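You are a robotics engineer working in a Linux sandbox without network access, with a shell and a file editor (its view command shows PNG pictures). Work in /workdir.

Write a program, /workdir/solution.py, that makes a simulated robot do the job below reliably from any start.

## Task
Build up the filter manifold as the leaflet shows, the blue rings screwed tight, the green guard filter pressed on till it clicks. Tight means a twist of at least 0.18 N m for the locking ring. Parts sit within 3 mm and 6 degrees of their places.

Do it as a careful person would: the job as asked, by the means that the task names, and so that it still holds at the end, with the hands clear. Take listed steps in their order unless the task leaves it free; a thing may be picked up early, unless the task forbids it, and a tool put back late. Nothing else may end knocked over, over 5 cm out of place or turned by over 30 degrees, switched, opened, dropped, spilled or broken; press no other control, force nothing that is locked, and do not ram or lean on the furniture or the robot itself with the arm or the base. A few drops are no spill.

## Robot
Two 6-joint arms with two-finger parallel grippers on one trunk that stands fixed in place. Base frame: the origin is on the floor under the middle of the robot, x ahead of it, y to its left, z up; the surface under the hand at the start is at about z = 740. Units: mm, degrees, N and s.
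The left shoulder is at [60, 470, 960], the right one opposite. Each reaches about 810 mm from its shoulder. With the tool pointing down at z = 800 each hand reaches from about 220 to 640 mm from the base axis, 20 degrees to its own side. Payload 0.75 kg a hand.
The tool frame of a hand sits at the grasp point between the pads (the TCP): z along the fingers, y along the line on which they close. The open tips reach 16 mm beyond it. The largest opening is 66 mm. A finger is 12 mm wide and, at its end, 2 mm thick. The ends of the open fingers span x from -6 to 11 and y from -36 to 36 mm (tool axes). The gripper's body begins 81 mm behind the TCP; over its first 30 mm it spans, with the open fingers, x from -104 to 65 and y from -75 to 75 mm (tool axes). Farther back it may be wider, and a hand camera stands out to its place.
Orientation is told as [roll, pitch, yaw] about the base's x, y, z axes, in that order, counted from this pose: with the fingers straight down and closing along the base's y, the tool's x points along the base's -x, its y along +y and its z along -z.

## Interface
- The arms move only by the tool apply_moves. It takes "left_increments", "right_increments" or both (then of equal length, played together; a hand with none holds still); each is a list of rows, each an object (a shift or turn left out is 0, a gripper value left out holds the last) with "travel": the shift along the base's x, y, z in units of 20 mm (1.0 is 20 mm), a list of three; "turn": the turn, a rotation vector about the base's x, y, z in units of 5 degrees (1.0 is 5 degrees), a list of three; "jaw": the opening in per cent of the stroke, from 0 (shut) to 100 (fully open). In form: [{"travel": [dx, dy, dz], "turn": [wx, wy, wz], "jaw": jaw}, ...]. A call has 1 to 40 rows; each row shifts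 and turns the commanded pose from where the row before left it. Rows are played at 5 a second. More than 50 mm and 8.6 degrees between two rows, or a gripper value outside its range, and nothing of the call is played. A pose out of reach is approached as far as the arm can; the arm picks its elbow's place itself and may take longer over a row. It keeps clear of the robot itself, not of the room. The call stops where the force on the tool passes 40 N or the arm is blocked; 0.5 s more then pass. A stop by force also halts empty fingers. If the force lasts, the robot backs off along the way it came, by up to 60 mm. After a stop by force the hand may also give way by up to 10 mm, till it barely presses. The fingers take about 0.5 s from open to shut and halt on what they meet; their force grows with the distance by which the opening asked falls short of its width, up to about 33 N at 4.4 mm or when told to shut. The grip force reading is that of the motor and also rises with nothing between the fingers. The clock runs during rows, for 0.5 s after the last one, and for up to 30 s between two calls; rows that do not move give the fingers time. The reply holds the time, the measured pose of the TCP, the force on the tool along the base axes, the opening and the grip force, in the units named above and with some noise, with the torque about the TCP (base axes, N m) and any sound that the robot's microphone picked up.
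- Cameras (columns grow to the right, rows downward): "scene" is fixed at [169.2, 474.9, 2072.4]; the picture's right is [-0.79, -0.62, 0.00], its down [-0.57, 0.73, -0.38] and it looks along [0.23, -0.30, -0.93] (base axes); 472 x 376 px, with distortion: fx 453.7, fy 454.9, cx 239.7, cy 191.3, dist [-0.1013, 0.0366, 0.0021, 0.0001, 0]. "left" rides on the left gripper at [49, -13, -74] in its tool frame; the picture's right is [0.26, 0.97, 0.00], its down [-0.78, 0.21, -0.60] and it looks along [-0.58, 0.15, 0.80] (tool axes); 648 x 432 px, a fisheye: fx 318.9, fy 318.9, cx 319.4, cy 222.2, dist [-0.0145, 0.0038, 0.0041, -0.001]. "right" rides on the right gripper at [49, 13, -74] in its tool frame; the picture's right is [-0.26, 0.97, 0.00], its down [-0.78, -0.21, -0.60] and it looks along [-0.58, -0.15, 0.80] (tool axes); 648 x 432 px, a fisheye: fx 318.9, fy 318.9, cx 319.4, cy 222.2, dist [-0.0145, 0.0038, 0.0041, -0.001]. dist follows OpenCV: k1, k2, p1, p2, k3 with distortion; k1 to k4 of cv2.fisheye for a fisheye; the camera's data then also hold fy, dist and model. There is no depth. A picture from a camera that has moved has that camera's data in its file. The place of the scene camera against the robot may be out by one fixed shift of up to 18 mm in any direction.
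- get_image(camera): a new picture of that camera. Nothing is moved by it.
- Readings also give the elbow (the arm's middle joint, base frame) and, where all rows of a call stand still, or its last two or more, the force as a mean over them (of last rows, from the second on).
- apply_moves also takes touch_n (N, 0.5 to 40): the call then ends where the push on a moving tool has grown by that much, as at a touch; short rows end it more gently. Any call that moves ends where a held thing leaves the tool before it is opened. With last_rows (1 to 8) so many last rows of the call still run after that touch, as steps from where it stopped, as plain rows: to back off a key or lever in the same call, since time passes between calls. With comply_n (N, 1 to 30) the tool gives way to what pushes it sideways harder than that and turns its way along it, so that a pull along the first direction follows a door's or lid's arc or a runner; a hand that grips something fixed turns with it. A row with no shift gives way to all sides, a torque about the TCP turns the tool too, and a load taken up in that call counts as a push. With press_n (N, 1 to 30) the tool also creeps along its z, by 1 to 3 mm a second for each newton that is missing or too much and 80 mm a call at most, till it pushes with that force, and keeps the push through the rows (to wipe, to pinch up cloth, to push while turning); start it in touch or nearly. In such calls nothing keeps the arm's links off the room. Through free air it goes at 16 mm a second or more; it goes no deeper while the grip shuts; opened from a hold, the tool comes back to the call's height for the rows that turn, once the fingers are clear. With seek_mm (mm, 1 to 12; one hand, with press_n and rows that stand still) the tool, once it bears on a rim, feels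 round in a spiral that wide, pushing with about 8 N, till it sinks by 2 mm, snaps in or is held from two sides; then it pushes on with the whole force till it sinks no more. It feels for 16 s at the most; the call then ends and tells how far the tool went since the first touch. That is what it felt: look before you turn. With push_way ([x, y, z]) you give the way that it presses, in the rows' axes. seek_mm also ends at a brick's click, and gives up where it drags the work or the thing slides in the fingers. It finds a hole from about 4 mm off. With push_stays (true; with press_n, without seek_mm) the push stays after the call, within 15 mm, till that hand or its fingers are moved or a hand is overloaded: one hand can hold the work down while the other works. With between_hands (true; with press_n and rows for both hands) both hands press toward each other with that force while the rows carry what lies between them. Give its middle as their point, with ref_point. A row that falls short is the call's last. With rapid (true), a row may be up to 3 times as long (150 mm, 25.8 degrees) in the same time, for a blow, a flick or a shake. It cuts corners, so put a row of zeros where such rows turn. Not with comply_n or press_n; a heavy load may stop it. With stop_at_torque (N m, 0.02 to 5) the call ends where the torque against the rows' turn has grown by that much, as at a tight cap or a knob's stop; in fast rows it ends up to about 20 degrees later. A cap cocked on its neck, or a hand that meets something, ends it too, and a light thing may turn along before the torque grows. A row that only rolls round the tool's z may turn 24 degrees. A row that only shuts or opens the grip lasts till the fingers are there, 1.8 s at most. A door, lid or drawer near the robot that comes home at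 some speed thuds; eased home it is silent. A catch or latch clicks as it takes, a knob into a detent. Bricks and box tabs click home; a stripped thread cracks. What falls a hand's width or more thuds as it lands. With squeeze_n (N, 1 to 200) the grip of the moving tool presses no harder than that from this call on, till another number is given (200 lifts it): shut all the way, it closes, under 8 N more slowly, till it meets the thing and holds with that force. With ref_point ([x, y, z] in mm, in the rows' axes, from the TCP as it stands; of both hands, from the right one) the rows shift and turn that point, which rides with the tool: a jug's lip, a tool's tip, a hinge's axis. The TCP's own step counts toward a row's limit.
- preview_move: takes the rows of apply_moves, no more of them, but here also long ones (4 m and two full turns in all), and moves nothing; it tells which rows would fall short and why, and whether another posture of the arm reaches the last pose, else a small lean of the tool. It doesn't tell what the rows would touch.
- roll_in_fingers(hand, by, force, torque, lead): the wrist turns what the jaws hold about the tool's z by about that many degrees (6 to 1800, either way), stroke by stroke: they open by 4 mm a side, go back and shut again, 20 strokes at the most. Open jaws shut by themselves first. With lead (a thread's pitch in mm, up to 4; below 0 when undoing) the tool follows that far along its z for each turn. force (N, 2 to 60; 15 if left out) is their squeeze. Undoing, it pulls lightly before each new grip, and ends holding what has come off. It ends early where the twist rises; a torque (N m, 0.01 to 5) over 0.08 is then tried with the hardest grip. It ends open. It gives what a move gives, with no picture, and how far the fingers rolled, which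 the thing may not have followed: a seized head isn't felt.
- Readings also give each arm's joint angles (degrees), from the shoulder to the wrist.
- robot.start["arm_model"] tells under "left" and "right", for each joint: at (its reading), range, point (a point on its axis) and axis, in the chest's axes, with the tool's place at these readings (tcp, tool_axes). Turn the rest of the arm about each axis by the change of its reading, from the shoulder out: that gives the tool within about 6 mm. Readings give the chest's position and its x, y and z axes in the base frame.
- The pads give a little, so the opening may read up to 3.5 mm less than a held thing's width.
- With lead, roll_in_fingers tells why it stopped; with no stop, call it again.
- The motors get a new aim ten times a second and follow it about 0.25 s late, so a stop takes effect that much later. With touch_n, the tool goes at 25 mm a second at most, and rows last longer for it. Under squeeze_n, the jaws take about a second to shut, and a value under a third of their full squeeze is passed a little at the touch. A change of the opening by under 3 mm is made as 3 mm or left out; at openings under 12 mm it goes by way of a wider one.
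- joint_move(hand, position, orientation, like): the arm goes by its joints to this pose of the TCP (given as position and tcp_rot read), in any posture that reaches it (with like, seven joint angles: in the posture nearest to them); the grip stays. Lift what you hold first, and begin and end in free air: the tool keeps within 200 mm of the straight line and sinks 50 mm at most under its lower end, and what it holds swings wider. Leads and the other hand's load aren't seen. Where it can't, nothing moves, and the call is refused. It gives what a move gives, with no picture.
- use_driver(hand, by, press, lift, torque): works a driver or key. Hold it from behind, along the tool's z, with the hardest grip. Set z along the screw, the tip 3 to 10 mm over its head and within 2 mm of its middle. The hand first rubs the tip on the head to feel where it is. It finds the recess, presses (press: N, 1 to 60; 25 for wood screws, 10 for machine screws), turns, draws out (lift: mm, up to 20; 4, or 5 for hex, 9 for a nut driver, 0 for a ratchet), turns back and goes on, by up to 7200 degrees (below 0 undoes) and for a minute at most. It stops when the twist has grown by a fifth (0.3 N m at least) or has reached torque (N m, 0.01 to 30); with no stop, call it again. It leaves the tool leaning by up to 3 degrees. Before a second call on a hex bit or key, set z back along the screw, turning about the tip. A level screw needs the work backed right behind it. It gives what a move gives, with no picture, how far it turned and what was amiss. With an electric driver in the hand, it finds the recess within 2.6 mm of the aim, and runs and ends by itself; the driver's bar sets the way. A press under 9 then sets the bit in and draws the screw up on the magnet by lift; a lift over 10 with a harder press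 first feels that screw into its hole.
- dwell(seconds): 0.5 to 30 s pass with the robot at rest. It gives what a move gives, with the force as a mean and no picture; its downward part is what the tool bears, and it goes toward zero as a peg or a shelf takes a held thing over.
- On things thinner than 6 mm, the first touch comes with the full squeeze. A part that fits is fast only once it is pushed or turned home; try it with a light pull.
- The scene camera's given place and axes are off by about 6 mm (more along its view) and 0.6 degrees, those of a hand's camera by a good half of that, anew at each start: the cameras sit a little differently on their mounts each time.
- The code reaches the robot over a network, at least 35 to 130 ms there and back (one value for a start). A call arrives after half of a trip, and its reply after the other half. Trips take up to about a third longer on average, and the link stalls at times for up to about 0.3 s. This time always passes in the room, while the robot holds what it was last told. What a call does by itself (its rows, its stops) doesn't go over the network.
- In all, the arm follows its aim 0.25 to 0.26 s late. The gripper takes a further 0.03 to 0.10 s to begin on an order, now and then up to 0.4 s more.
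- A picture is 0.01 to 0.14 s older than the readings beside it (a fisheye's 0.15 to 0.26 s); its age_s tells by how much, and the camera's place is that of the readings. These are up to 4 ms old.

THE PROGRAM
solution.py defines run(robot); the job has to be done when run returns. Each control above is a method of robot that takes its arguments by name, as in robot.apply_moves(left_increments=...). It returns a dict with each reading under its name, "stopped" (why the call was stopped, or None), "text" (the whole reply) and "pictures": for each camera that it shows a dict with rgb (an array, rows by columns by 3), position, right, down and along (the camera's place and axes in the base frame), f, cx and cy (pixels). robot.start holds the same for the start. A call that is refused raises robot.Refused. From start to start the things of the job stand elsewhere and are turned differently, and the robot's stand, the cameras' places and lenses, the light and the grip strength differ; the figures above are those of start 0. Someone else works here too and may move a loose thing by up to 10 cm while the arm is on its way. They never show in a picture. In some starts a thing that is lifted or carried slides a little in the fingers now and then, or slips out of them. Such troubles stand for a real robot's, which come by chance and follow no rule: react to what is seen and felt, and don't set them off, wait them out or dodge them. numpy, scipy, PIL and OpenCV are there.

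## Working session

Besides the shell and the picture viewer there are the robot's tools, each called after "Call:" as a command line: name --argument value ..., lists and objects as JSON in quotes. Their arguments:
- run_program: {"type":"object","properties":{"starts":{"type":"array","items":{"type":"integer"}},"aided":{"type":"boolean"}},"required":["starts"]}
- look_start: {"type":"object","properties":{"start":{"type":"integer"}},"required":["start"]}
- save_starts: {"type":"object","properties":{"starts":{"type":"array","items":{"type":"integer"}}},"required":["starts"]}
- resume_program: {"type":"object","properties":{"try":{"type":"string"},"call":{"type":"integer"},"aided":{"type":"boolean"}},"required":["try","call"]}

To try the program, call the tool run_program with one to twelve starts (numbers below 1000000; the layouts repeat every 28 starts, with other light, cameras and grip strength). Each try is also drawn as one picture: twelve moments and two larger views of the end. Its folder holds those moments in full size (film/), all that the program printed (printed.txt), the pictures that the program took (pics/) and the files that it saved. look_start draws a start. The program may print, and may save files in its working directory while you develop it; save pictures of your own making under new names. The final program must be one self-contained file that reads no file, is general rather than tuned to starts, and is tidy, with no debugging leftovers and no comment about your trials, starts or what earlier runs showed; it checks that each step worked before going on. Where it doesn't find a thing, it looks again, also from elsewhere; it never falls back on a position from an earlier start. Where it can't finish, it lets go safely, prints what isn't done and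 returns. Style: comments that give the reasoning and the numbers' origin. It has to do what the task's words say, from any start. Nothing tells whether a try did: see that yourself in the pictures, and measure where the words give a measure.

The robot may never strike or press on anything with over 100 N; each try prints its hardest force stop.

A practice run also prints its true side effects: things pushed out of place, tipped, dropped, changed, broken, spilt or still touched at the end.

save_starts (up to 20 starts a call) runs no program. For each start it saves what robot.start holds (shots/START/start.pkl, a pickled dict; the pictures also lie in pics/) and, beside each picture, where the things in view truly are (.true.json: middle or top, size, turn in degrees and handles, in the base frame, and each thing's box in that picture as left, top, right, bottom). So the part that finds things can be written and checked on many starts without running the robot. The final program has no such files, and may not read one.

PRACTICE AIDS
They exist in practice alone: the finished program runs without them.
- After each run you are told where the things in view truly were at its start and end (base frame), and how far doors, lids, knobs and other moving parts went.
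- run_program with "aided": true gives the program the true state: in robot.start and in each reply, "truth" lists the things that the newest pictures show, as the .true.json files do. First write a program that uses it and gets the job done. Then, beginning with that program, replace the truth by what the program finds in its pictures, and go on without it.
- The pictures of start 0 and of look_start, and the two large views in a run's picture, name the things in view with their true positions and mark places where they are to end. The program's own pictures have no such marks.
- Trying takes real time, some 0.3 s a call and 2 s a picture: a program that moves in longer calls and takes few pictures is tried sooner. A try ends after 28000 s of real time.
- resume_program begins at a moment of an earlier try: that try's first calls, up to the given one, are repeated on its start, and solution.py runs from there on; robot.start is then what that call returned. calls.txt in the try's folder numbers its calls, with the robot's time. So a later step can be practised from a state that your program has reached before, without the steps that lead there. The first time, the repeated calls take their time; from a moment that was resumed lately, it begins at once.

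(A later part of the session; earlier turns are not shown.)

View /tmp/a.png

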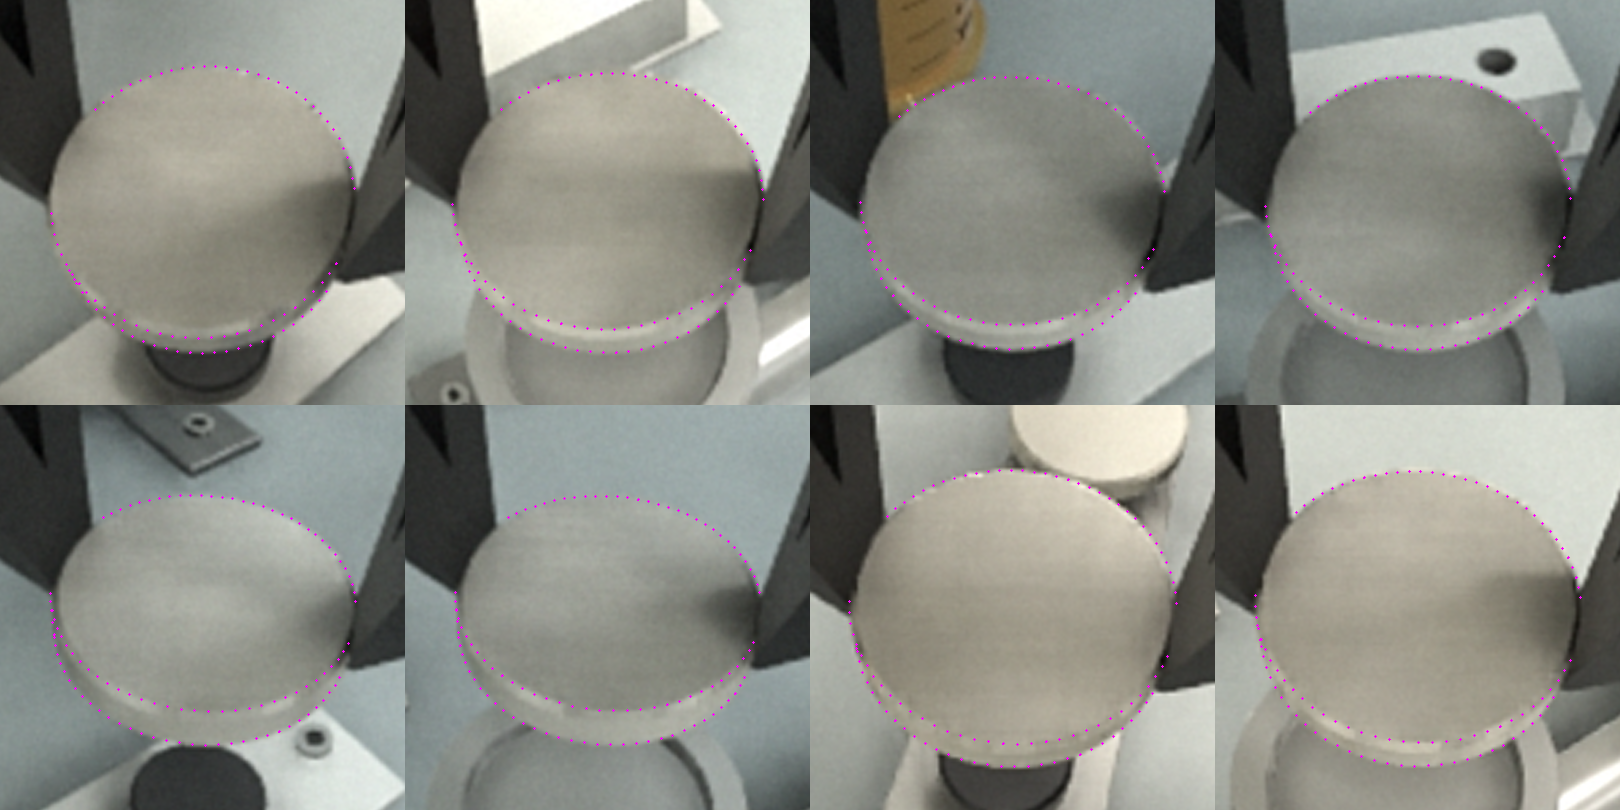

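```bash
cd /workdir/dev; wc -l src/*.py; cat src/75_parts.py
```

```text
   333 src/10_arm.py
   215 src/20_shapes.py
   240 src/30_vision.py
   170 src/40_calib.py
   140 src/45_find.py
   192 src/50_plan.py
   266 src/60_bench.py
    87 src/70_hand.py
   307 src/75_parts.py
   146 src/77_moves.py
   199 src/80_ring.py
   123 src/90_job.py
  2418 total
# ----------------------------------------------------------------------------- moving parts

LIFT = 45.0  # mm that a part is raised before it is carried, enough to draw a head out of its bung
ABOVE = 38.0  # from this high above a stack the camera sees its top past the part in the fingers
LEANS = spin([(0, 0, 0)] + [tilt * about(2, heading)[:, 0] for tilt in np.radians([7, 14, 24])
                            for heading in np.radians(range(0, 360, 45))])
NEAR = box(np.arange(-4.5, 5, 1.5), np.arange(-4.5, 5, 1.5), (-4, -2, 0, 2, 4, 7, 10))


def spot(thing, views, others, reach):
    """Fit a thing that rests within `reach` mm of where it is thought to."""
    turns = about(2, np.radians([0] if abs(thing.axis[2]) > 0.99 else [-12, -6, 0, 6, 12]))
    return locate(thing, views, others, turns, level_grid(reach, reach / 9),
                  spread=(reach / 2, reach / 2, 0.6), tilt=(0.02, 0.02, 0.15))


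def inspect(bench, arm):
    """Measure how the part sits in the fingers, where it may have slid or swung; gives the picture."""
    view, R, thing = bench.look(arm), arm.tool()[1], carried(arm)
    for most, reach in ((12, 6), (90, 12)):
        swings = spin(np.radians(range(-most, most + 1, 6))[:, None] * R[:, 1])
        locate(thing, [view], (), swings, level_grid(reach, 1.5)[:, [0, 2, 1]] @ R.T, arm.at(PINCH),
               spread=(3, 0.5, 3), tilt=(0.02, 0.15, 0.02), frame=R)
        if thing.score > 0.6:
            break
    note('inspect', (thing.at(GRIPS[thing.kind].height) - arm.at(PINCH)) @ R, 'deg %.1f' % (angle(thing.axis, carried(arm).axis) / DEG), thing.score, 'w', arm.width)  #D
    if thing.score > 0.3:
        hold(arm, thing)
    return view


def reach_for(bench, arm, thing, R):
    """Look at the thing from just behind the grasp, then bring the open fingers round it."""
    was, obstacles = thing.copy(), bench.around(thing)
    jaw = jaw_for(grasp_place(thing, R), R, thing.kind, obstacles)
    bench.travel(arm, arm.joints(grasp_place(thing, R) - HOVER * R[:, 2], R, slack=4 * DEG), jaw=jaw)
    view = bench.look(arm)
    found = spot(thing, [view], bench.things(thing), 9)
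    note('hover', thing.middle - was.middle, 'deg %.1f' % (angle(thing.axis, was.axis) / DEG), found); shot(bench, view, [thing], thing.kind + '_hover')  #D
    if found < 0.38:
        bench.doubt(thing)
        raise Trouble("the %s is not where it was" % thing.kind)
    R = spin(np.cross(was.axis, thing.axis)) @ R
    if hand_room(grasp_place(thing, R), R, jaw, obstacles, care=0) < -1.5:
        raise Trouble("the %s has moved up to something" % thing.kind)
    glide(arm, grasp_place(thing, R) - 8 * R[:, 2] + 4 * UP, R, step=10, rest=False)
    steer(arm, PINCH, thing.at(GRIPS[thing.kind].height) + UP * 0.5, 1.5)
    return jaw


def pick(bench, arm, thing, R):
    """Take a loose part and lift it clear; gives a picture of it in the fingers."""
    hand = GRIPS[thing.kind]
    jaw = reach_for(bench, arm, thing, R)
    grip(arm, 0, hand.squeeze)
    note('shut', rel(arm, arm.at(PINCH) - thing.at(hand.height)), arm.width)  #D
    bench.loose.remove(thing)
    if not -hand.give - 3 < arm.width - hand.width < 3:
        let_go(arm, jaw)
        raise Trouble("the fingers did not get the %s right" % thing.kind)
    lift = max([LIFT] + [stack[-1].skin[:, 2].max() - thing.foot[2] + 15 for stack in bench.under(thing)])
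    arm.load, thing.tries = thing, 0
    hold(arm, thing.copy())
    thing.foot[1] -= thing.at(hand.height)[1]  # the fingers have drawn it to their middle
    shift(arm, UP * lift)
    view = inspect(bench, arm)
    shot(bench, view, [carried(arm)], thing.kind + '_held')  #D
    return view


def carry_poses(arm, goal):
    """Tool poses, by turn, that put the part in the fingers where the goal is."""
    across = unit(np.cross([0, 1.0, 0], arm.load.axis))
    R = frame_of(goal.axis) @ about(2, TURNS) @ np.array([across, np.cross(arm.load.axis, across), arm.load.axis])
    return goal.foot - R @ arm.load.foot, R


def bring(bench, arm, goal, height):
    """Carry the part to so high above the goal, with the hand turned as suits there.

    Gives the opening that there is room for."""
    p, R = carry_poses(arm, goal)
    costs = pose_costs(arm, grasp_place(goal, R), R, goal.kind, bench.obstacles(), height)
    if not np.isfinite(costs.min()):
        raise Trouble("the %s can't be put there as it is held" % goal.kind)
    best = costs.argmin()
    bench.travel(arm, arm.joints(p[best] + UP * height, R[best], slack=8 * DEG))
    return jaw_for(grasp_place(goal, R[best]), R[best], goal.kind, bench.obstacles())


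def line_up(arm, goal, height):
    """Set the part parallel to the goal and so high above it, leaving the joints sliding down."""
    R = spin(np.cross(carried(arm).axis, goal.axis)) @ arm.tool()[1]
    glide(arm, goal.foot + UP * height - R @ arm.load.foot, R, step=5, rest=False)


def put_down(bench, arm, goal):
    """Leave the part on the bench, to be taken in another way or by the other hand."""
    jaw = bring(bench, arm, goal, LIFT)
    inspect(bench, arm)
    line_up(arm, goal, 15)
    sink(arm, arm.load.foot, goal.foot - UP * 3, 1)
    thing = arm.load
    thing.foot = let_go(arm, jaw).foot * (1, 1, 0) + UP * goal.foot[2]
    thing.axis = goal.axis
    back_off(arm)
    views = [bench.look(arm)]
    if spot(thing, views, bench.things(), 18) < SURE:
        bench.loose.append(thing)  # the arm has to keep clear of it
        views += bench.views_from([thing.middle], 170, views)
        bench.loose.remove(thing)
        spot(thing, views, bench.things(), 18)
    note('left', thing.foot - goal.foot, thing.score, len(views)); shot(bench, views[-1], [thing], thing.kind + '_down')  #D
    if thing.score < 0.42:
        raise Trouble("the %s did not stay where it was put" % goal.kind)
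    bench.loose.append(thing)


def sight(bench, stack, kind, views, hiding):
    """Take the place of what a part is to go on from pictures in which the part shows too: so
    the arm's own error, up to 3 mm, drops out. Gives whether it is there."""
    base = footing(stack, kind)
    trial, others = Thing.around(base.kind, base.middle), bench.things(base) + hiding
    options = dict(spread=(1.5, 1.5, 0.7), tilt=0.01 if len(stack) > 2 else 0.001, reaches=(5, 3, 2))
    fit(trial, views, others, **options)
    if trial.seen >= 80:  # enough shows to tell whether the fit has caught a rim's inner edge for its outer
        locate(trial, views, others, LEANS[:1], box(*[np.arange(-3, 3.1)] * 2, (-1.5, 0, 1.5)), **options)
    note(' sight', base.kind, trial.middle - base.middle, 'deg %.1f' % (angle(trial.axis, UP) / DEG), trial.score, trial.seen)  #D
    if (trial.score - 0.3) * trial.seen > 6:  # 0.3 agree by chance, and a short arc doesn't tell a place
        for thing in stack[2:]:
            if thing is not base:
                thing.move(trial.middle - base.middle)
        base.foot, base.axis = trial.foot, trial.axis
    return trial.score > 0.25 or trial.seen < 60


def enter(bench, arm, stack, free):
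    """From above the stack, get the part over the rim and home; gives whether it went.

    A part that stands on the rim would swing in the fingers if it were slid about, so it is
    rather tried afresh, aimed a little nearer or farther: the camera is least sure of that."""
    if angle(arm.tool()[1][:, 2], -UP) > 26 * DEG:  # the seat would lie beyond the picture's edge
        shift(arm, -UP * ABOVE / 2)
    kind, view = arm.load.kind, inspect(bench, arm)
    there = sight(bench, stack, kind, [view], [carried(arm)])
    shot(bench, view, [carried(arm)] + stack, kind + '_over')  #D
    if not there and not stack[-1].doubted:
        stack[-1].doubted = True
        bench.unchecked.append(stack)
        return False
    goal, foot = seat_on(stack, kind), arm.load.foot
    # The ring's bore is wide; what has to find the funnel is the lip, 11.5 mm up inside it.
    mouth = stack[-1].at(stack[-1].shape.top - 11.5) if kind == "ring" else goal.at(free)
    mouth += (1.5, 0, -1.5)[arm.load.tries % 3] * unit(view.axes[:, 2] * (1, 1, 0))
    line_up(arm, Thing(kind, mouth, goal.axis), 24 if kind == "ring" else 16)
    steer(arm, foot, mouth + UP * 2.5, 0.8, dip=4 if free > 5 else 2.5)
    print(' >', end='')  #D
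    if free < 5:  # too shallow to be felt; the picture afterwards tells
        sink(arm, foot, goal.foot - UP * (kind != "frit"), 1, stride=3)
        return True
    if sink(arm, foot, mouth - UP * 5, 3) > 1.5:
        return False
    print(' >', end='')  #D
    arm.sounds = []
    sink(arm, foot, goal.foot - UP * 1.5, 3, stride=9, guided=True)
    print(' >', end='')  #D
    if kind == "guard":  # it clicks at 12 to 24 N, and from 26 N on it slides in the fingers
        for force in range(8, 29, 4):
            if "snap" not in arm.sounds:
                press(arm, foot, np.r_[arm.at(foot)[:2], goal.foot[2]], force)
    note('end', rel(arm, arm.at(foot) - goal.foot), set(arm.sounds))  #D
    return "snap" in arm.sounds if kind == "guard" else arm.at(foot)[2] < goal.foot[2] + min(free / 2, 8)


def tamp(arm, bung):
    """Press a bung home with the fingertips either side of its bore. It seats at 6 to 10 N."""
    R, top = arm.tool()[1], bung.at(bung.shape.top)
    glide(arm, top + UP * 22 - R @ TIPS, R)
    grip(arm, 24)
    steer(arm, TIPS, top + UP * 8, 1.5, dip=6)
    print(' >', end='')  #D
    sink(arm, TIPS, top - UP * 2, 1)
    print(' >', end='')  #D
    arm.sounds = []  #D
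    for force in (8, 15):
        press(arm, TIPS, np.r_[arm.at(TIPS)[:2], top[2] - 1], force)
    note('tamped', rel(arm, arm.at(TIPS) - top), set(arm.sounds))  #D
    arm.aim(arm.q, 8)


def slide_in(bench, stack, frit):
    """Draw a frit off the rim into its recess, with the fingertips on its face. It stops at the
    far wall, so the fingers go 2.5 mm further than needed."""
    face, way = frit.middle + UP * frit.shape.middle, (stack[-1].middle - frit.middle) * (1, 1, 0)
    R = grasp_axes(UP, np.radians([[8], [15], [23], [30]]))
    # The fingers take no more room than on a lid's knob.
    costs = [pose_costs(arm, face - R @ TIPS, R, "lid", bench.around(frit)) for arm in bench.arms]
    side, slant, turn = np.unravel_index(np.argmin(costs), np.shape(costs))
    arm, R = bench.arms[side], R[slant, turn]
    bench.travel(arm, arm.joints(face - R @ TIPS - HOVER * R[:, 2], R, slack=4 * DEG), jaw=14)
    glide(arm, face + UP * 16 - R @ TIPS, R, step=10, rest=False)
    steer(arm, TIPS, face + UP * 6, 2, dip=5)
    print(' >', end='')  #D
    sink(arm, TIPS, face - UP * 5, 2, stride=3)
    print(' >', end='')  #D
    end = arm.at(TIPS) + way + 2.5 * unit(way)
    for _ in range(10):
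        if (end - arm.at(TIPS)) @ way > 0:
            arm.nudge(TIPS, 2.5 * unit(way) - 0.5 * UP, 2)
            say(arm, end - arm.at(TIPS), TIPS)  #D
    arm.aim(arm.q, 8)
    back_off(arm, 66)
    bench.loose.remove(frit)
    if not judge(bench, stack, frit, [bench.look(arm)]):
        raise Trouble("the frit did not slide in")


def holds_frit(head, views):
    """An empty recess has a frit's outline too, but it is no brighter than the rim round it,
    whereas a frit is 1.2 to 1.5 times as bright."""
    circle = about(2, TURNS)[..., 0]
    middle, rim = (np.concatenate([view.brightness(head.at(head.shape.top) + radius * circle) for view in views])
                   for radius in (12, 22.3))
    return min(len(middle), len(rim)) > 0 and np.median(middle) > 1.12 * np.median(rim)


def misfit(bench, stack, thing, views):
    """Measure a part and what it sits on in the same pictures. Gives how far off it is, as a share
    of what is let pass: a little less than the 3 mm and 6 degrees of the task, and less still
    for a frit, which leans by 5 degrees when it lies on the rim of its recess."""
    sight(bench, stack, thing.kind, views, [thing])
    goal = seat_on(stack, thing.kind)
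    thing.foot, thing.axis = goal.foot, goal.axis
    locate(thing, views, bench.things(thing), LEANS, NEAR, spread=(2.5, 2.5, 3), tilt=0.06)
    if thing.kind == "frit" and not holds_frit(stack[-1], views):
        thing.score = 0.0
    off, lean = thing.middle - goal.middle, angle(thing.axis, goal.axis) / DEG
    note('PLACED', thing.kind, off, 'deg %.1f' % lean, thing.score, thing.seen, len(views)); shot(bench, views[-1], stack + [thing], thing.kind + '_placed')  #D
    return max(np.linalg.norm(off[:2]) / 2.6, off[2] / (4 if thing.kind == "ring" else 2.6),
               lean / (3.5 if thing.kind == "frit" else 5), 0.38 / (thing.score + 1e-3))


def judge(bench, stack, thing, views):
    """Add the part to the stack if it sits right; a doubt is settled from more sides.

    A part that sits askew counts as loose, one that isn't there as missing."""
    for attempt in range(3):
        if misfit(bench, stack, thing, views) < (2 if thing.kind == "guard" else 1):  # that one has clicked
            if thing.kind in ("guard", "bung"):  # these sit fast, so their true place is the seat's
                thing.foot, thing.axis = seat_on(stack, thing.kind).foot, UP
            stack.append(thing)
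            return True
        if attempt < 2:
            bench.loose.append(thing)  # the arm has to keep clear of it
            views += bench.views_from([seat_on(stack, thing.kind).middle], 150, views)
            bench.loose.remove(thing)
    if thing.score > 0.38:
        bench.loose.append(thing)
    return False


def mount(bench, arm, stack):
    """Fit the part in the fingers on the stack, let go, and look whether it sits right."""
    thing = arm.load
    free = stack[-1].shape.top - SEATS[thing.kind].rise  # this high above its seat it is clear
    jaw = bring(bench, arm, seat_on(stack, thing.kind), free + ABOVE)
    if not enter(bench, arm, stack, free):
        arm.aim(arm.q, 8)
        shift(arm, UP * (seat_on(stack, thing.kind).foot[2] + free + ABOVE - carried(arm).foot[2]), 6)
        inspect(bench, arm)
        raise Trouble("the %s did not go home" % thing.kind)
    thing.foot, thing.axis = (left := let_go(arm, jaw)).foot, left.axis
    if thing.kind == "bung":
        tamp(arm, seat_on(stack, "bung"))
    back_off(arm, jaw)
    if not judge(bench, stack, thing, [bench.look(arm)]):
        raise Trouble("the %s does not sit right" % thing.kind)


def check_stack(bench, stack):
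    """Look whether all that was built on this seat is still there, and whether a missing part has
    come to lie on it. What sits on a faulty part is loose as well."""
    bench.unchecked = [other for other in bench.unchecked if other is not stack]
    parts, views = stack[1:], []
    for _ in range(2):
        views += bench.views_from([stack[-1].at(stack[-1].shape.top / 2 - 8 * len(parts))], 140 + 15 * len(parts), views)
    if not views:
        return
    for level, thing in enumerate(parts, 1):
        trial = thing.copy()
        # A part that hardly shows lies well under the next one.
        if misfit(bench, stack[:level], trial, views) > 1 and trial.seen > 60 * len(views):
            del stack[level:]
            bench.solids += parts[level:]  # the arm has to keep clear of them
            sits = judge(bench, stack, thing, views)
            del bench.solids[len(bench.solids) - len(parts[level:]):]
            if not sits:
                bench.loose += [upper for upper in parts[level:] if locate(
                    upper, views, bench.things(), LEANS, level_grid(12, 2), tilt=0.06) > 0.38]
                return
            stack += parts[level:]
    for kind in bench.missing():
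        if SEATS[kind].on == stack[-1].kind and kind != "guard":
            thing = seat_on(stack, kind)
            misfit(bench, stack, thing, views)
            if thing.score > SURE and judge(bench, stack, thing, views):
                return
```

```bash
cd /workdir/dev; cat lib.py; cat build.py; cat src/20_shapes.py; cat src/30_vision.py
```

```text
import glob,pickle,time,sys,json,os
sys.path.insert(0,'/workdir/dev')
for f in sorted(glob.glob('/workdir/dev/src/[0-9]*.py')): exec(compile(open(f).read(),f,'exec'))
np.set_printoptions(precision=2,suppress=True,linewidth=200)
class Rb: pass
def load(path):
    st,L=pickle.load(open(path,'rb')); rb=Rb(); rb.start=st; arms={s:Arm(rb,s) for s in ('left','right')}; views=[]
    for s,rep,p in L: arms[s].read(rep); views.append(View(arms[s],p))
    return list(arms.values()),views
def truth(k):
    T={}
    for f in glob.glob(f'/workdir/shots/{k%28}/pics/*.true.json'):
        for e in json.load(open(f))['things']: T[tuple(e['centre'])]=e
    return [(e['name'].split()[-1].replace('disc','frit'),np.array(e['centre']),e.get('tilt')) for e in T.values()]
def draw(v,things=(),s=1,blocks=(),flip=True):
    im=cv2.resize(v.rgb[...,::-1],None,fx=s,fy=s,interpolation=cv2.INTER_CUBIC)
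    def dots(U,col):
        for u in U: cv2.circle(im,tuple(np.round(((u+.5)*s-.5)*16).astype(int)),10,col,-1,shift=4)
    for t in things:
        m=v.match(t,list(things)+list(blocks),2)
        if m: dots(v.project(m[0]),(0,255,255) if t.kind not in('lid','frit','funnel') else (255,0,255))
    for b in blocks:
        c=b.corners; on=np.abs(c@b.planes[:,:3].T+b.planes[:,3])<.05
        for i in range(len(c)):
            for j in range(i):
                if (on[i]&on[j]).sum()>=2:
                    X=np.linspace(c[i],c[j],int(np.linalg.norm(c[i]-c[j])/3)+2); X=X[v.shows(X)]; dots(v.project(X),(0,255,0))
    return im[::-1,::-1].copy() if flip else im
def sheet(ims,n,path='/tmp/a.png'):
    ims=list(ims); ims+=[ims[0]*0]*(-len(ims)%n); cv2.imwrite(path,np.vstack([np.hstack(ims[i:i+n]) for i in range(0,len(ims),n)]))
def loadcal(k,name='cal'):
    arms,views=load(f'/workdir/runs/011_start{k}/log.pkl'); E,S=pickle.load(open(f'/tmp/{name}{k}.pkl','rb'))[:2]
    for a,(e,x) in zip(arms,E): a.error,a.expected=e,x
    for v,s in zip(views,S): v.slack=s; v.place()
    return arms,views
exec(open('/workdir/dev/d_state.py').read())
def bench(k,run='033'):
    d=f'/workdir/runs/{run}_start{k}/'; arms,views=load(d+'log.pkl'); E,S=pickle.load(open(d+'cal.pkl','rb'))
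    B=restore(Bench(arms[0].robot),pickle.load(open(d+'ck_survey.pkl','rb'))[1]); m=dict(zip(arms,B.arms))
    for v,s in zip(views,S): v.arm=m[v.arm]; v.slack=s; v.place()
    return B,views
LOGS=[32,33,36,37,39,40,43,44,46,47,49,50]

def picture(path):
    p=json.load(open(path[:-4]+'.json')); p['rgb']=cv2.imread(path)[...,::-1].copy(); return p
def blank():
    rb=Rb(); rb.start=pickle.load(open('/workdir/shots/0/start.pkl','rb')); return Bench(rb)
def note(*a,end='\n'): pass
def shot(*a): pass
def looks(run):
    """yields (call, caller, bench, view) lazily: list of thunks"""
    d=glob.glob(f'/workdir/runs/{run}*')[0]; L=[]
    with open(d+'/looks.pkl','rb') as f:
        while True:
            try: L.append(pickle.load(f))
            except EOFError: break
    pics=sorted(p for p in glob.glob(d+'/pics/*.png')); pics=sorted(pics,key=lambda p:int(os.path.basename(p).split('_')[0]))[-len(L):]
    def get(i):
        n,cam,caller,D=L[i]; B=restore(blank(),D); arm=B.arms[cam=='right']; return B,arm,View(arm,picture(pics[i]))
    return [(n,caller,D,functools.partial(get,i)) for i,(n,cam,caller,D) in enumerate(L)]
def crop(v,things,centre,half=60,s=4,others=(),dots=True):
    u=v.project(centre); M=np.array([[-s,0,s*(u[0]+half)],[0,-s,s*(u[1]+half)]],float)
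    im=cv2.warpAffine(v.rgb[...,::-1].copy(),M,(int(2*half*s),int(2*half*s)),flags=cv2.INTER_CUBIC)
    for t in things if dots else ():
        m=v.match(t,list(things)+list(others),2)
        if m:
            for p in v.project(m[0])@M[:,:2].T+M[:,2]: cv2.circle(im,tuple(np.round(p*16).astype(int)),16,(0,255,255) if t.kind not in('lid','frit','funnel') else (255,0,255),-1,shift=4)
    return im
"""build.py main.py [checkpoint.pkl] | build.py final"""
import sys,glob,base64,zlib,pickle
D='/workdir/dev/'
parts=[open(f).read() for f in sorted(glob.glob(D+'src/[0-9]*.py'))]
if sys.argv[1]=='final': parts=[''.join(l for l in p.splitlines(True) if not l.rstrip().endswith('#D')) for p in parts]
else:
    state=''
    if len(sys.argv)>2:
        raw=open(sys.argv[2],'rb').read(); state=base64.b64encode(zlib.compress(raw)).decode(); print('call',pickle.loads(raw)[0])
    parts+=[f'STATE={state!r}',open(D+'d_state.py').read(),open(D+'d_run.py').read(),open(D+sys.argv[1]).read()]
open('/workdir/solution.py','w').write('\n\n'.join(p.rstrip('\n')+'\n' for p in parts))
# ----------------------------------------------------------------------------- shapes

class Shape:
    """A round thing: its half outline as (radius, height) corners, anticlockwise, in mm.

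    `faint` lists the corners that make no visible edge, `soft` those that only show against
    the background."""

    def __init__(self, outline, faint=(), soft=()):
        self.outline, self.faint, self.soft = np.array(outline, float), faint, soft
        self.radius, self.top = self.outline.max(0)
        self.middle = (self.outline[:, 1].min() + self.top) / 2
        self.size = np.hypot(self.radius, self.top - self.middle)
        # Signed distances on a 0.25 mm grid: to the thing, and to it with its hollows filled.
        mask = np.zeros((1000, 500), np.uint8)
        cv2.fillPoly(mask, [np.round((self.outline + [0, 80]) * 64).astype(np.int32)], 1, shift=4)
        self.hollow, self.filled = (
            np.float16(cv2.distanceTransform(1 - solid, cv2.DIST_L2, 5)
                       - cv2.distanceTransform(solid, cv2.DIST_L2, 5)) / 4
            for solid in (mask, np.maximum.accumulate(mask[:, ::-1], 1)[:, ::-1].copy()))
        self.skin = np.array([(r * np.cos(a), r * np.sin(a), z)
                              for one, two in zip(self.outline, np.roll(self.outline, -1, 0))
                              for r, z in np.linspace(one, two, int(np.linalg.norm(two - one) / 12) + 1, False)
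                              for a in np.linspace(0, 2 * np.pi, int(r * 0.7) + 1, False)])
        # It can rest on each side of its hull, and safely on those that are wide for its height:
        # these are the tilts of the axis.
        hull = ConvexHull(np.vstack([self.outline, self.outline * (-1, 1)]) - (0, self.middle))
        sides = sorted((np.arccos(-nz), np.linalg.norm(np.diff(hull.points[ends], axis=0)), -depth)
                       for (nr, nz, depth), ends in zip(hull.equations, hull.simplices) if nr > -1e-6)
        self.rests = [tilt for tilt, width, _ in sides if width > 7]
        self.safe_rests = [tilt for tilt, width, height in sides if width > 0.5 * height]

    def poses(self, tilts, step=15 * DEG):
        """(axis, height of the middle) when it touches a level top with its axis so tilted."""
        r, z = self.outline.T
        return [(about(2, heading) @ about(1, tilt) @ UP,
                 (r * np.sin(tilt) - (z - self.middle) * np.cos(tilt)).max())
                for tilt in tilts for heading in (np.arange(0, 6.28, step) if np.sin(tilt) > 0.1 else [0])]

    @staticmethod
    def cell(r, z):
        return np.clip(z * 4 + 320.5, 0, 999).astype(int), np.minimum(r * 4 + 0.5, 499).astype(int)

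    def hides(self, eye, X):
        """Which of the points (in the shape's frame) it hides from the eye."""
        way = unit(eye - X)
        nearest = ((UP * self.middle - X) * way).sum(1, keepdims=True)
        along = np.clip(nearest + np.arange(-self.size, self.size, 1.2), 0.8,
                        np.linalg.norm(eye - X, axis=1, keepdims=True))
        P = X[:, None] + way[:, None] * along[..., None]
        return (self.hollow[self.cell(np.hypot(P[..., 0], P[..., 1]), P[..., 2])] < -0.45).any(1)

    @functools.lru_cache(None)
    def contour(self, slant, distance):
        """Points and directions of the edges seen from an eye in the x-z plane, 4 px apart."""
        eye = UP * self.middle + distance * np.array([np.sin(slant), 0, np.cos(slant)])
        spacing, rows = 4 * distance / 320, []
        walls = np.roll(self.outline, -1, 0) - self.outline
        for i, (r, z) in enumerate(self.outline):
            if r > 0 and i not in self.faint:
                for a in np.linspace(0, 2 * np.pi, int(np.clip(6.3 * r / spacing, 8, 80)), False):
                    facing = walls[[i - 1, i]] @ (z - eye[2], eye[0] * np.cos(a) - r) > 0
                    if not (i in self.soft and facing.all()):
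                        rows.append([r * np.cos(a), r * np.sin(a), z, -np.sin(a), np.cos(a), 0])
            dr, dz = walls[i]
            grazing = dz * r - dr * (z - eye[2])  # where the sight line just touches this wall
            if dz > 2 and abs(grazing) < dz * eye[0]:
                count = max(1, int(np.hypot(dr, dz) * np.sin(slant) / spacing))
                for t, side in itertools.product((np.arange(count) + 0.5) / count, (-1, 1)):
                    a = side * np.arccos(grazing / (dz * eye[0]))
                    out = np.array([np.cos(a), np.sin(a), 0])
                    rows.append([*((r + t * dr) * out + (z + t * dz) * UP), *(dr * out + dz * UP)])
        rows = np.array(rows)
        rows = rows[~self.hides(eye, rows[:, :3])]
        return rows[:, :3], unit(rows[:, 3:])


SHAPES = {
    "guard": Shape([(0, 0), (8, 0), (8, 20), (21.8, 20), (21.8, 28), (4.2, 32), (4.2, 49), (0, 49)],
                   faint=[2, 5]),
    "bung": Shape([(5, 0), (13.4, 0), (15.6, 17.5), (21, 17.5), (21, 28), (7, 28), (5, 26)],
                  faint=[0, 2, 5]),
    "head": Shape([(0, 0), (4.5, 0), (4.5, 31.7), (10.3, 31.7), (24.9, 38), (24.9, 66), (19.4, 66),
                   (19.4, 62.5), (0, 62.5)], faint=[2], soft=[3]),
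    "frit": Shape([(0, 0), (17.9, 0), (17.9, 6), (0, 6)]),
    "funnel": Shape([(18.5, 0), (24.3, 0), (24.3, 2.5), (21.3, 2.5), (21.3, 62), (18.5, 62)], faint=[0, 3]),
    "ring": Shape([(25.5, 0), (29.1, 0), (29.1, 17), (22, 17), (22, 11.5), (25.5, 11.5)]),
    # Head, frit, funnel and ring screwed together.
    "unit": Shape([(0, 0), (4.5, 0), (4.5, 31.7), (10.3, 31.7), (24.9, 38), (24.9, 57.8), (29.1, 57.8),
                   (29.1, 74.8), (21.3, 74.8), (21.3, 128), (18.5, 128), (18.5, 68.5), (0, 68.5)],
                  faint=[2, 5, 11], soft=[3]),
    "lid": Shape([(0, 0), (25, 0), (25, 11.2), (6.7, 11.2), (6.7, 25), (0, 25)]),
    # The fixed things are given from the bench up.
    "cup": Shape([(0, 39), (19.2, 39), (19.2, 61.3), (15.8, 61.3), (15.8, 41), (0, 41)], faint=[4]),
    "nipple": Shape([(0, 30), (8, 30), (8, 45.2), (5, 45.2), (5, 57.5), (0, 57.5)], faint=[1]),
}


class Thing:
    """A round thing in the room: `foot` is height 0 of its outline, `axis` points up that outline."""

    def __init__(self, kind, foot, axis=UP):
        self.kind, self.shape = kind, SHAPES[kind]
        self.foot, self.axis = np.array(foot, float), np.array(axis, float)
        self.size = self.shape.size
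        self.tight = False  # of a unit: its ring has been tightened
        self.weigh_at = 0  # of a loose part: the step at which to weigh whether it has to make way
        self.doubted = False  # of a fitted part: a picture from above has failed to show it
        self.tries = 0  # of a part in the fingers: how often it has been brought to a place
        self.score, self.seen = 0.0, 0  # of its last fit: the share of edge points met, and their number

    @classmethod
    def around(cls, kind, middle, axis=UP):
        return cls(kind, middle - axis * SHAPES[kind].middle, axis)

    @property
    def middle(self):
        return self.foot + self.axis * self.shape.middle

    @property
    def skin(self):
        """Points all over its surface."""
        return self.foot + self.shape.skin @ frame_of(self.axis).T

    @property
    def bulk(self):
        """The same without an upright stem, which may stand in a hole of the rack."""
        return self.skin[(np.hypot(*self.shape.skin.T[:2]) > 6) | (self.axis[2] < 0.9)]

    def move(self, shift, turn=np.eye(3)):
        middle, self.axis = self.middle + shift, turn @ self.axis
        self.foot = middle - self.axis * self.shape.middle

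    def copy(self):
        return Thing(self.kind, self.foot, self.axis)

    def at(self, height):
        return self.foot + self.axis * height

    def flipped(self):
        """Its likeness end for end, the widest part staying where it is."""
        r, z = self.shape.outline.T
        wide = z[r > 0.8 * r.max()]
        return Thing(self.kind, self.foot + self.axis * (wide.min() + wide.max()), -self.axis)

    def gap(self, X):
        d = X - self.foot
        z = d @ self.axis
        return self.shape.filled[self.shape.cell(np.sqrt(np.abs((d * d).sum(-1) - z * z)), z)]

    def hides(self, eye, X):
        frame = frame_of(self.axis)
        return self.shape.hides((eye - self.foot) @ frame, (X - self.foot) @ frame)

    def edges(self, eye):
        way = eye - self.middle
        distance = np.linalg.norm(way)
        x = unit(way - self.axis * (way @ self.axis) + 1e-6)
        frame = np.array([x, np.cross(self.axis, x), self.axis])
        X, T = self.shape.contour(round(angle(way / distance, self.axis) / 0.04) * 0.04,
                                  1.15 ** round(np.log(distance) / np.log(1.15)))
        return self.foot + X @ frame, T @ frame


class Block:
    """A convex solid, the hull of its corners."""

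    def __init__(self, corners):
        self.corners = np.array(corners, float)
        self.planes = ConvexHull(self.corners).equations
        alike = np.abs(self.planes[:, None] - self.planes).max(2) < 1e-4
        self.planes = self.planes[np.unique(alike.argmax(0))]
        self.middle = self.corners.mean(0)
        self.size = np.linalg.norm(self.corners - self.middle, axis=1).max()
        self.skin = self.bulk = self.corners

    def move(self, shift, turn=np.eye(3)):
        self.__init__(self.middle + shift + (self.corners - self.middle) @ turn.T)

    def edges(self, eye):
        on = np.abs(self.corners @ self.planes[:, :3].T + self.planes[:, 3]) < 0.05
        facing, X, T = self.planes[:, :3] @ eye + self.planes[:, 3] > 0, [], []
        for (a, on_a), (b, on_b) in itertools.combinations(zip(self.corners, on), 2):
            if (on_a & on_b).sum() > 1 and (on_a & on_b & facing).any():
                count = int(np.linalg.norm(b - a) / 5) + 1
                X += list(np.linspace(a, b, 2 * count + 1)[1::2])
                T += [unit(b - a)] * count
        return np.reshape(X, (-1, 3)), np.reshape(T, (-1, 3))

    def gap(self, X):
        return (X @ self.planes[:, :3].T + self.planes[:, 3]).max(-1)

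    def hides(self, eye, X, margin=-0.4):
        outside = self.planes[:, :3] @ eye + self.planes[:, 3] - margin
        slope = (X - eye) @ self.planes[:, :3].T + 1e-9
        meet = -outside / slope
        enter = np.where(slope < 0, meet, 0).max(-1)
        return enter < np.minimum(np.where(slope > 0, meet, 1).min(-1), 1)


def box(x, y, z):
    return np.array(list(itertools.product(x, y, z)), float)


# A finger's cross sections in the tool frame as (z, x from, x to, y from, y to), y counted
# outward from the opening. Fitted to its outline in the hand cameras at seven openings.
FINGER = np.array([(16.1, -1.7, 8.1, 0, 2), (-45, -23.7, 20.4, 6, 28.4),
                   (-44, -23, 24, 6, 28), (-52, -27, 30.5, 6.5, 33), (-81, -27, 30.5, 6.5, 36)])


@functools.lru_cache(None)
def finger_blocks(width):
    return [Block(np.vstack([box((x0, x1), (side * (width / 2 + y0), side * (width / 2 + y1)), [z])
                             for z, x0, x1, y0, y1 in sections]))
            for side in (-1, 1) for sections in (FINGER[:2], FINGER[2:])]
# ----------------------------------------------------------------------------- pictures

# Hue (OpenCV's 0 to 180) and least saturation of the coloured things.
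COLOURS = {"bung": (-6, 9, 125), "funnel": (12, 24, 95), "guard": (52, 78, 105),
           "ring": (103, 118, 115)}


class View:
    """A picture of a hand camera, with the camera's true place."""

    def __init__(self, arm, picture):
        self.arm, self.width, self.rgb = arm, arm.width, picture["rgb"]
        self.smooth = cv2.GaussianBlur(self.rgb, (0, 0), 0.7)
        self.focal = np.array([picture["f"], picture["fy"]], np.float32)
        self.centre = np.array([picture["cx"], picture["cy"]], np.float32)
        self.bend = np.array(picture["dist"], np.float32)
        axes = nearest_rotation(np.array([picture["right"], picture["down"], picture["along"]]).T)
        R = axes @ arm.lens_axes.T
        self.q = solve_joints(np.array(picture["position"]) - R @ arm.lens - arm.shoulder, R)
        self.slack = np.zeros(6)  # this picture's own small departure from the arm's model
        self.place()
        self.overlook([])

    def place(self):
        eye, axes = self.arm.camera(self.q)
        self.eye, self.axes = eye + self.slack[:3], spin(self.slack[3:]) @ axes
        self.tool = self.arm.tool(self.q)

    def project(self, X):
        Q = (X - self.eye).astype(np.float32) @ self.axes.astype(np.float32)
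        r = np.sqrt(Q[..., 0] ** 2 + Q[..., 1] ** 2) + 1e-6
        a = np.arctan2(r, Q[..., 2])
        return Q[..., :2] * (a * self._stretch(np.minimum(a, 1.4)) / r)[..., None] * self.focal + self.centre

    def _stretch(self, a):
        k, s = self.bend, a * a
        return 1 + s * (k[0] + s * (k[1] + s * (k[2] + s * k[3])))

    def rays(self, pixels):
        d = (np.asarray(pixels, float) - self.centre) / self.focal
        a = r = np.linalg.norm(d, axis=-1, keepdims=True) + 1e-9
        for _ in range(3):
            a = r / self._stretch(a)
        return np.concatenate([d * np.sin(a) / r, np.cos(a)], -1) @ self.axes.T

    def on_level(self, pixels, z):
        way = self.rays(pixels)
        return self.eye + way * (z - self.eye[2]) / np.minimum(way[..., 2:], -1e-3)

    def slopes(self, X):
        """Pixels per mm of a shift along the base's axes, (points, 2, 3)."""
        step = np.eye(3)[:, None] * 0.5
        return np.moveaxis(self.project(X + step) - self.project(X - step), 0, -1).astype(float)

    def shows(self, X):
        """Which points lie in the picture and are not behind a finger."""
        pixels, (p, R) = self.project(X), self.tool
        rows, columns = self.rgb.shape[:2]
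        good = ((pixels > 5) & (pixels < (columns - 6, rows - 6))).all(-1)
        good &= np.linalg.norm(pixels - self.centre, axis=-1) < 338  # the fisheye's dark corners
        for block in finger_blocks(round(self.width * 2) / 2):
            good &= ~block.hides((self.eye - p) @ R, (X - p) @ R, margin=0.6)
        return good

    def free(self):
        rows, columns = self.rgb.shape[:2]
        pixels = np.dstack(np.meshgrid(np.arange(1.5, columns, 4), np.arange(1.5, rows, 4)))
        good = self.shows(self.eye + 300 * self.rays(pixels)).astype(np.uint8)
        return cv2.resize(cv2.erode(good, np.ones((2, 2))), (columns, rows),
                          interpolation=cv2.INTER_NEAREST)

    def overlook(self, known):
        """From now on `grain` leaves out these things: the round ones whole, of blocks the edges."""
        self.unexplained, self.grains = self.free.copy(), {}
        for thing in known:
            X = thing.edges(self.eye)[0]
            pixels = np.int32(self.project(X[unit(X - self.eye) @ self.axes[:, 2] > 0.3]).round())
            if isinstance(thing, Thing) and len(pixels):
                cv2.fillConvexPoly(self.unexplained, cv2.convexHull(pixels), 0)
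            cv2.polylines(self.unexplained, np.stack([pixels, pixels], 1), False, 0, 7)

    def grain(self, blur):
        """Per pixel: the edge's direction (as doubled angle) times how clear it is, and if it counts.

        They are kept as bytes, 100 standing for 0."""
        if blur not in self.grains:
            image = cv2.GaussianBlur(self.rgb.astype(np.float32), (0, 0), blur)
            gx, gy = cv2.Sobel(image, -1, 1, 0) / 8, cv2.Sobel(image, -1, 0, 1) / 8
            xx, xy, yy = (cv2.transform(product, np.ones((1, 3))) for product in (gx * gx, gx * gy, gy * gy))
            noise = max(5.0 / blur ** 1.5, 5 * np.median((xx + yy)[::4, ::4][self.free[::4, ::4] > 0]))
            weight = self.unexplained / (xx + yy + noise)
            self.grains[blur] = np.uint8(
                100 * np.dstack([(xx - yy) * weight, 2 * xy * weight, self.unexplained]) + 100.5)
        return self.grains[blur]

    def brightness(self, X):
        """At those of the points that show."""
        columns, rows = np.int32(self.project(X[self.shows(X)]).round()).T
        return self.smooth[rows, columns].mean(1)

    def blobs(self, kind):
        """Patches of the kind's colour: (pixel, place, size against the thing's, wholly seen)."""
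        low, high, least = COLOURS[kind]
        hue, saturation, value = cv2.split(cv2.cvtColor(self.smooth, cv2.COLOR_RGB2HSV))
        mask = ((hue.astype(int) - low) % 180 <= high - low) & (saturation >= least) & (value > 45)
        mask = cv2.morphologyEx(mask.astype(np.uint8), cv2.MORPH_CLOSE, np.ones((3, 3))) & self.free
        inner, shape, found = cv2.erode(self.free, np.ones((5, 5))), SHAPES[kind], []
        for line in cv2.findContours(mask, cv2.RETR_EXTERNAL, cv2.CHAIN_APPROX_NONE)[0]:
            hull = cv2.moments(cv2.convexHull(line))
            if hull["m00"] > 60:
                pixel = np.array([hull["m10"], hull["m01"]]) / hull["m00"]
                place = self.on_level(pixel, TABLE + shape.middle)
                size = np.sqrt(hull["m00"] / np.pi) / self.focal[0] * np.linalg.norm(place - self.eye)
                if on_bench(place):
                    found.append((pixel, place, size / shape.radius,
                                  inner[line[:, 0, 1], line[:, 0, 0]].all()))
        return found

    def match(self, thing, others, reach):
        """Look for the thing's edges within `reach` px across where they should be.

        Gives the edge points, how their pixels move across the edge per mm, the offsets found
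        and how far each is to be trusted."""
        X, T = thing.edges(self.eye)
        seen = self.shows(X)
        way = unit(thing.middle - self.eye)
        for other in others:
            d = other.middle - self.eye
            if (other is not thing and seen.any()
                    and np.linalg.norm(np.cross(d, way)) < other.size + thing.size):
                seen[seen] = ~other.hides(self.eye, X[seen])
        if seen.sum() < 8:
            return None
        X, T = X[seen], T[seen]
        slopes = self.slopes(X)
        along = unit(np.einsum("nij,nj->ni", slopes, T))
        across = along[:, ::-1] * (-1, 1)
        steps = np.arange(-reach - 1, reach + 1.01, 0.5)
        line = self.project(X)[:, None] + across[:, None] * steps[:, None]
        # Three lines side by side: an edge that runs another way fades in their mean.
        colours = sum(cv2.remap(self.smooth, (line + along[:, None] * s).astype(np.float32), None,
                                cv2.INTER_CUBIC) / 3 for s in (-1.5, 0, 1.5))
        rise = np.linalg.norm(colours[:, 2:] - colours[:, :-2], axis=2)
        before, at, after, steps = rise[:, :-2], rise[:, 1:-1], rise[:, 2:], steps[2:-2]
        merit = np.sqrt(at) * np.exp(-0.5 * (steps / (0.8 * reach)) ** 2) * (at >= before) * (at >= after)
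        best = np.arange(len(X)), merit.argmax(1)
        offset = steps[best[1]] + np.clip(0.25 * (after - before)[best]
                                          / ((2 * at - before - after)[best] + 1e-3), -0.3, 0.3)
        trust = np.clip((at[best] - 2.5) / 6, 0, 1) * (merit[best] > 0)
        return X, np.einsum("ni,nij->nj", across, slopes), offset, trust


def on_bench(place):
    """Within the arms' reach in front of the robot."""
    return 180 < place[0] < 860 and abs(place[1]) < 660


def views_of(places, views, count):
    """For each place the nearest views that show it, those that show all round it first."""
    probes = np.reshape(places, (-1, 1, 3)) + [(0, 0, 0), (22, 0, 0), (-22, 0, 0), (0, 22, 0), (0, -22, 0)]
    far = np.array([np.linalg.norm(probes[:, 0] - view.eye, axis=1)
                    / (view.shows(probes).mean(1) + 0.01) ** 2 for view in views]).T
    return [[views[i] for i in row.argsort()[:count] if row[i] < 750] for row in far]


def slide(things, views, offsets, blur=1.0, count=48):
    """How well the pictures' edges agree with each thing at each offset (0 to 1).

    Offsets beyond 25 mm are rough, as the picture is taken to move in step with them."""
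    agreeing, shown = 0, count / 2  # so that a few points can't score high by chance
    for view in views:
        edges = [np.hstack(thing.edges(view.eye)) for thing in things]
        X, T = np.hsplit(np.vstack([rows[np.arange(count) * len(rows) // count] for rows in edges]), 2)
        slopes = view.slopes(X).astype(np.float32)
        x, y = unit(np.einsum("nij,nj->ni", slopes, T)).T
        pixels = (np.float32(offsets) @ slopes.reshape(-1, 3).T).reshape(len(offsets), -1, 2) + view.project(X)
        grain = cv2.remap(view.grain(blur), pixels, None, cv2.INTER_NEAREST, borderValue=(100, 100, 100))
        wanted = np.zeros((len(X), 3, 2), np.float32)
        wanted[:, 0, 0], wanted[:, 1, 0], wanted[:, 2, 1] = y * y - x * x, -2 * x * y, 1
        wanted = wanted.reshape(len(things), -1, 2)
        sums = np.float32(grain.reshape(len(offsets), len(things), -1).swapaxes(0, 1)) @ wanted / 100
        sums -= wanted.sum(1, keepdims=True)
        agreeing, shown = agreeing + sums[..., 0], shown + sums[..., 1]
    return agreeing / shown


def level_grid(half, step):
    line = np.arange(-half, half + 0.01, step)
    return box(line, line, [0])


def fit(thing, views, others=(), spread=(10, 10, 10), tilt=0.2, reaches=(5, 3, 2, 2), frame=np.eye(3)):
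    """Move the thing till its edges lie on those in the pictures; gives the share that do.

    `spread` (mm along the frame's axes) and `tilt` (rad about them) say how sure its present
    pose is."""
    weights = 1 / np.r_[spread, np.broadcast_to(tilt, 3)] ** 2
    both = np.kron(np.eye(2), frame)
    prior, moved = both @ np.diag(weights) @ both.T, np.zeros(6)
    agreeing = count = 0
    for reach in reaches:
        H, g, agreeing, count = prior.copy(), -prior @ moved, 0, 8
        for view in views:
            # From nearer than 150 mm the outline's own errors outweigh those of the picture.
            zoom = max(1, 150 / np.linalg.norm(thing.middle - view.eye))
            matched = view.match(thing, others, reach * zoom)
            if matched is not None:
                X, slope, offset, trust = matched
                A, offset = np.c_[slope, np.cross(X - thing.middle, slope)] / zoom, offset / zoom
                # The errors of neighbouring points are alike, so a view counts as 30 at most.
                w = trust / (1 + (offset / (0.45 * reach)) ** 2) ** 2 * min(1, 30 / len(X)) / 0.4 ** 2
                H += A.T @ (A * w[:, None])
                g += A.T @ (w * offset)
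                agreeing += (trust * np.exp(-0.5 * (offset / 0.8) ** 2)).sum()
                count += len(X)
        step = np.linalg.solve(H, g)
        thing.move(step[:3], spin(step[3:]))
        moved += step
    thing.score, thing.seen = agreeing / count, count - 8
    return thing.score


def locate(thing, views, others, turns, shifts, pivot=None, **options):
    """Fit a thing that may be off by one of these turns and shifts; gives the fit's score.

    The likeliest few are fitted as rivals. The pose it was thought to have wins a near tie, the
    more so against a tilted one, in which two rims may both lie on one edge of the picture."""
    pivot = thing.middle if pivot is None else pivot
    guesses = [Thing(thing.kind, pivot + turn @ (thing.foot - pivot), turn @ thing.axis) for turn in turns]
    spacing = np.linalg.norm(shifts[1] - shifts[0]) * views[0].focal[0] / np.linalg.norm(pivot - views[0].eye)  # px
    scores, rivals = slide(guesses, views, shifts, max(1, round(0.45 * spacing))), [thing.copy()]
    for i in np.argsort(-scores.max(1))[:4]:
        guesses[i].move(shifts[scores[i].argmax()])
        rivals.append(guesses[i])
    merits = [fit(rival, views, others, **options) + 0.03 * (rival is rivals[0])
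              - min(0.35 * angle(rival.axis, thing.axis), 0.12) for rival in rivals]
    best = rivals[np.argmax(merits)]
    thing.foot, thing.axis, thing.score, thing.seen = best.foot, best.axis, best.score, best.seen
    return best.score
```

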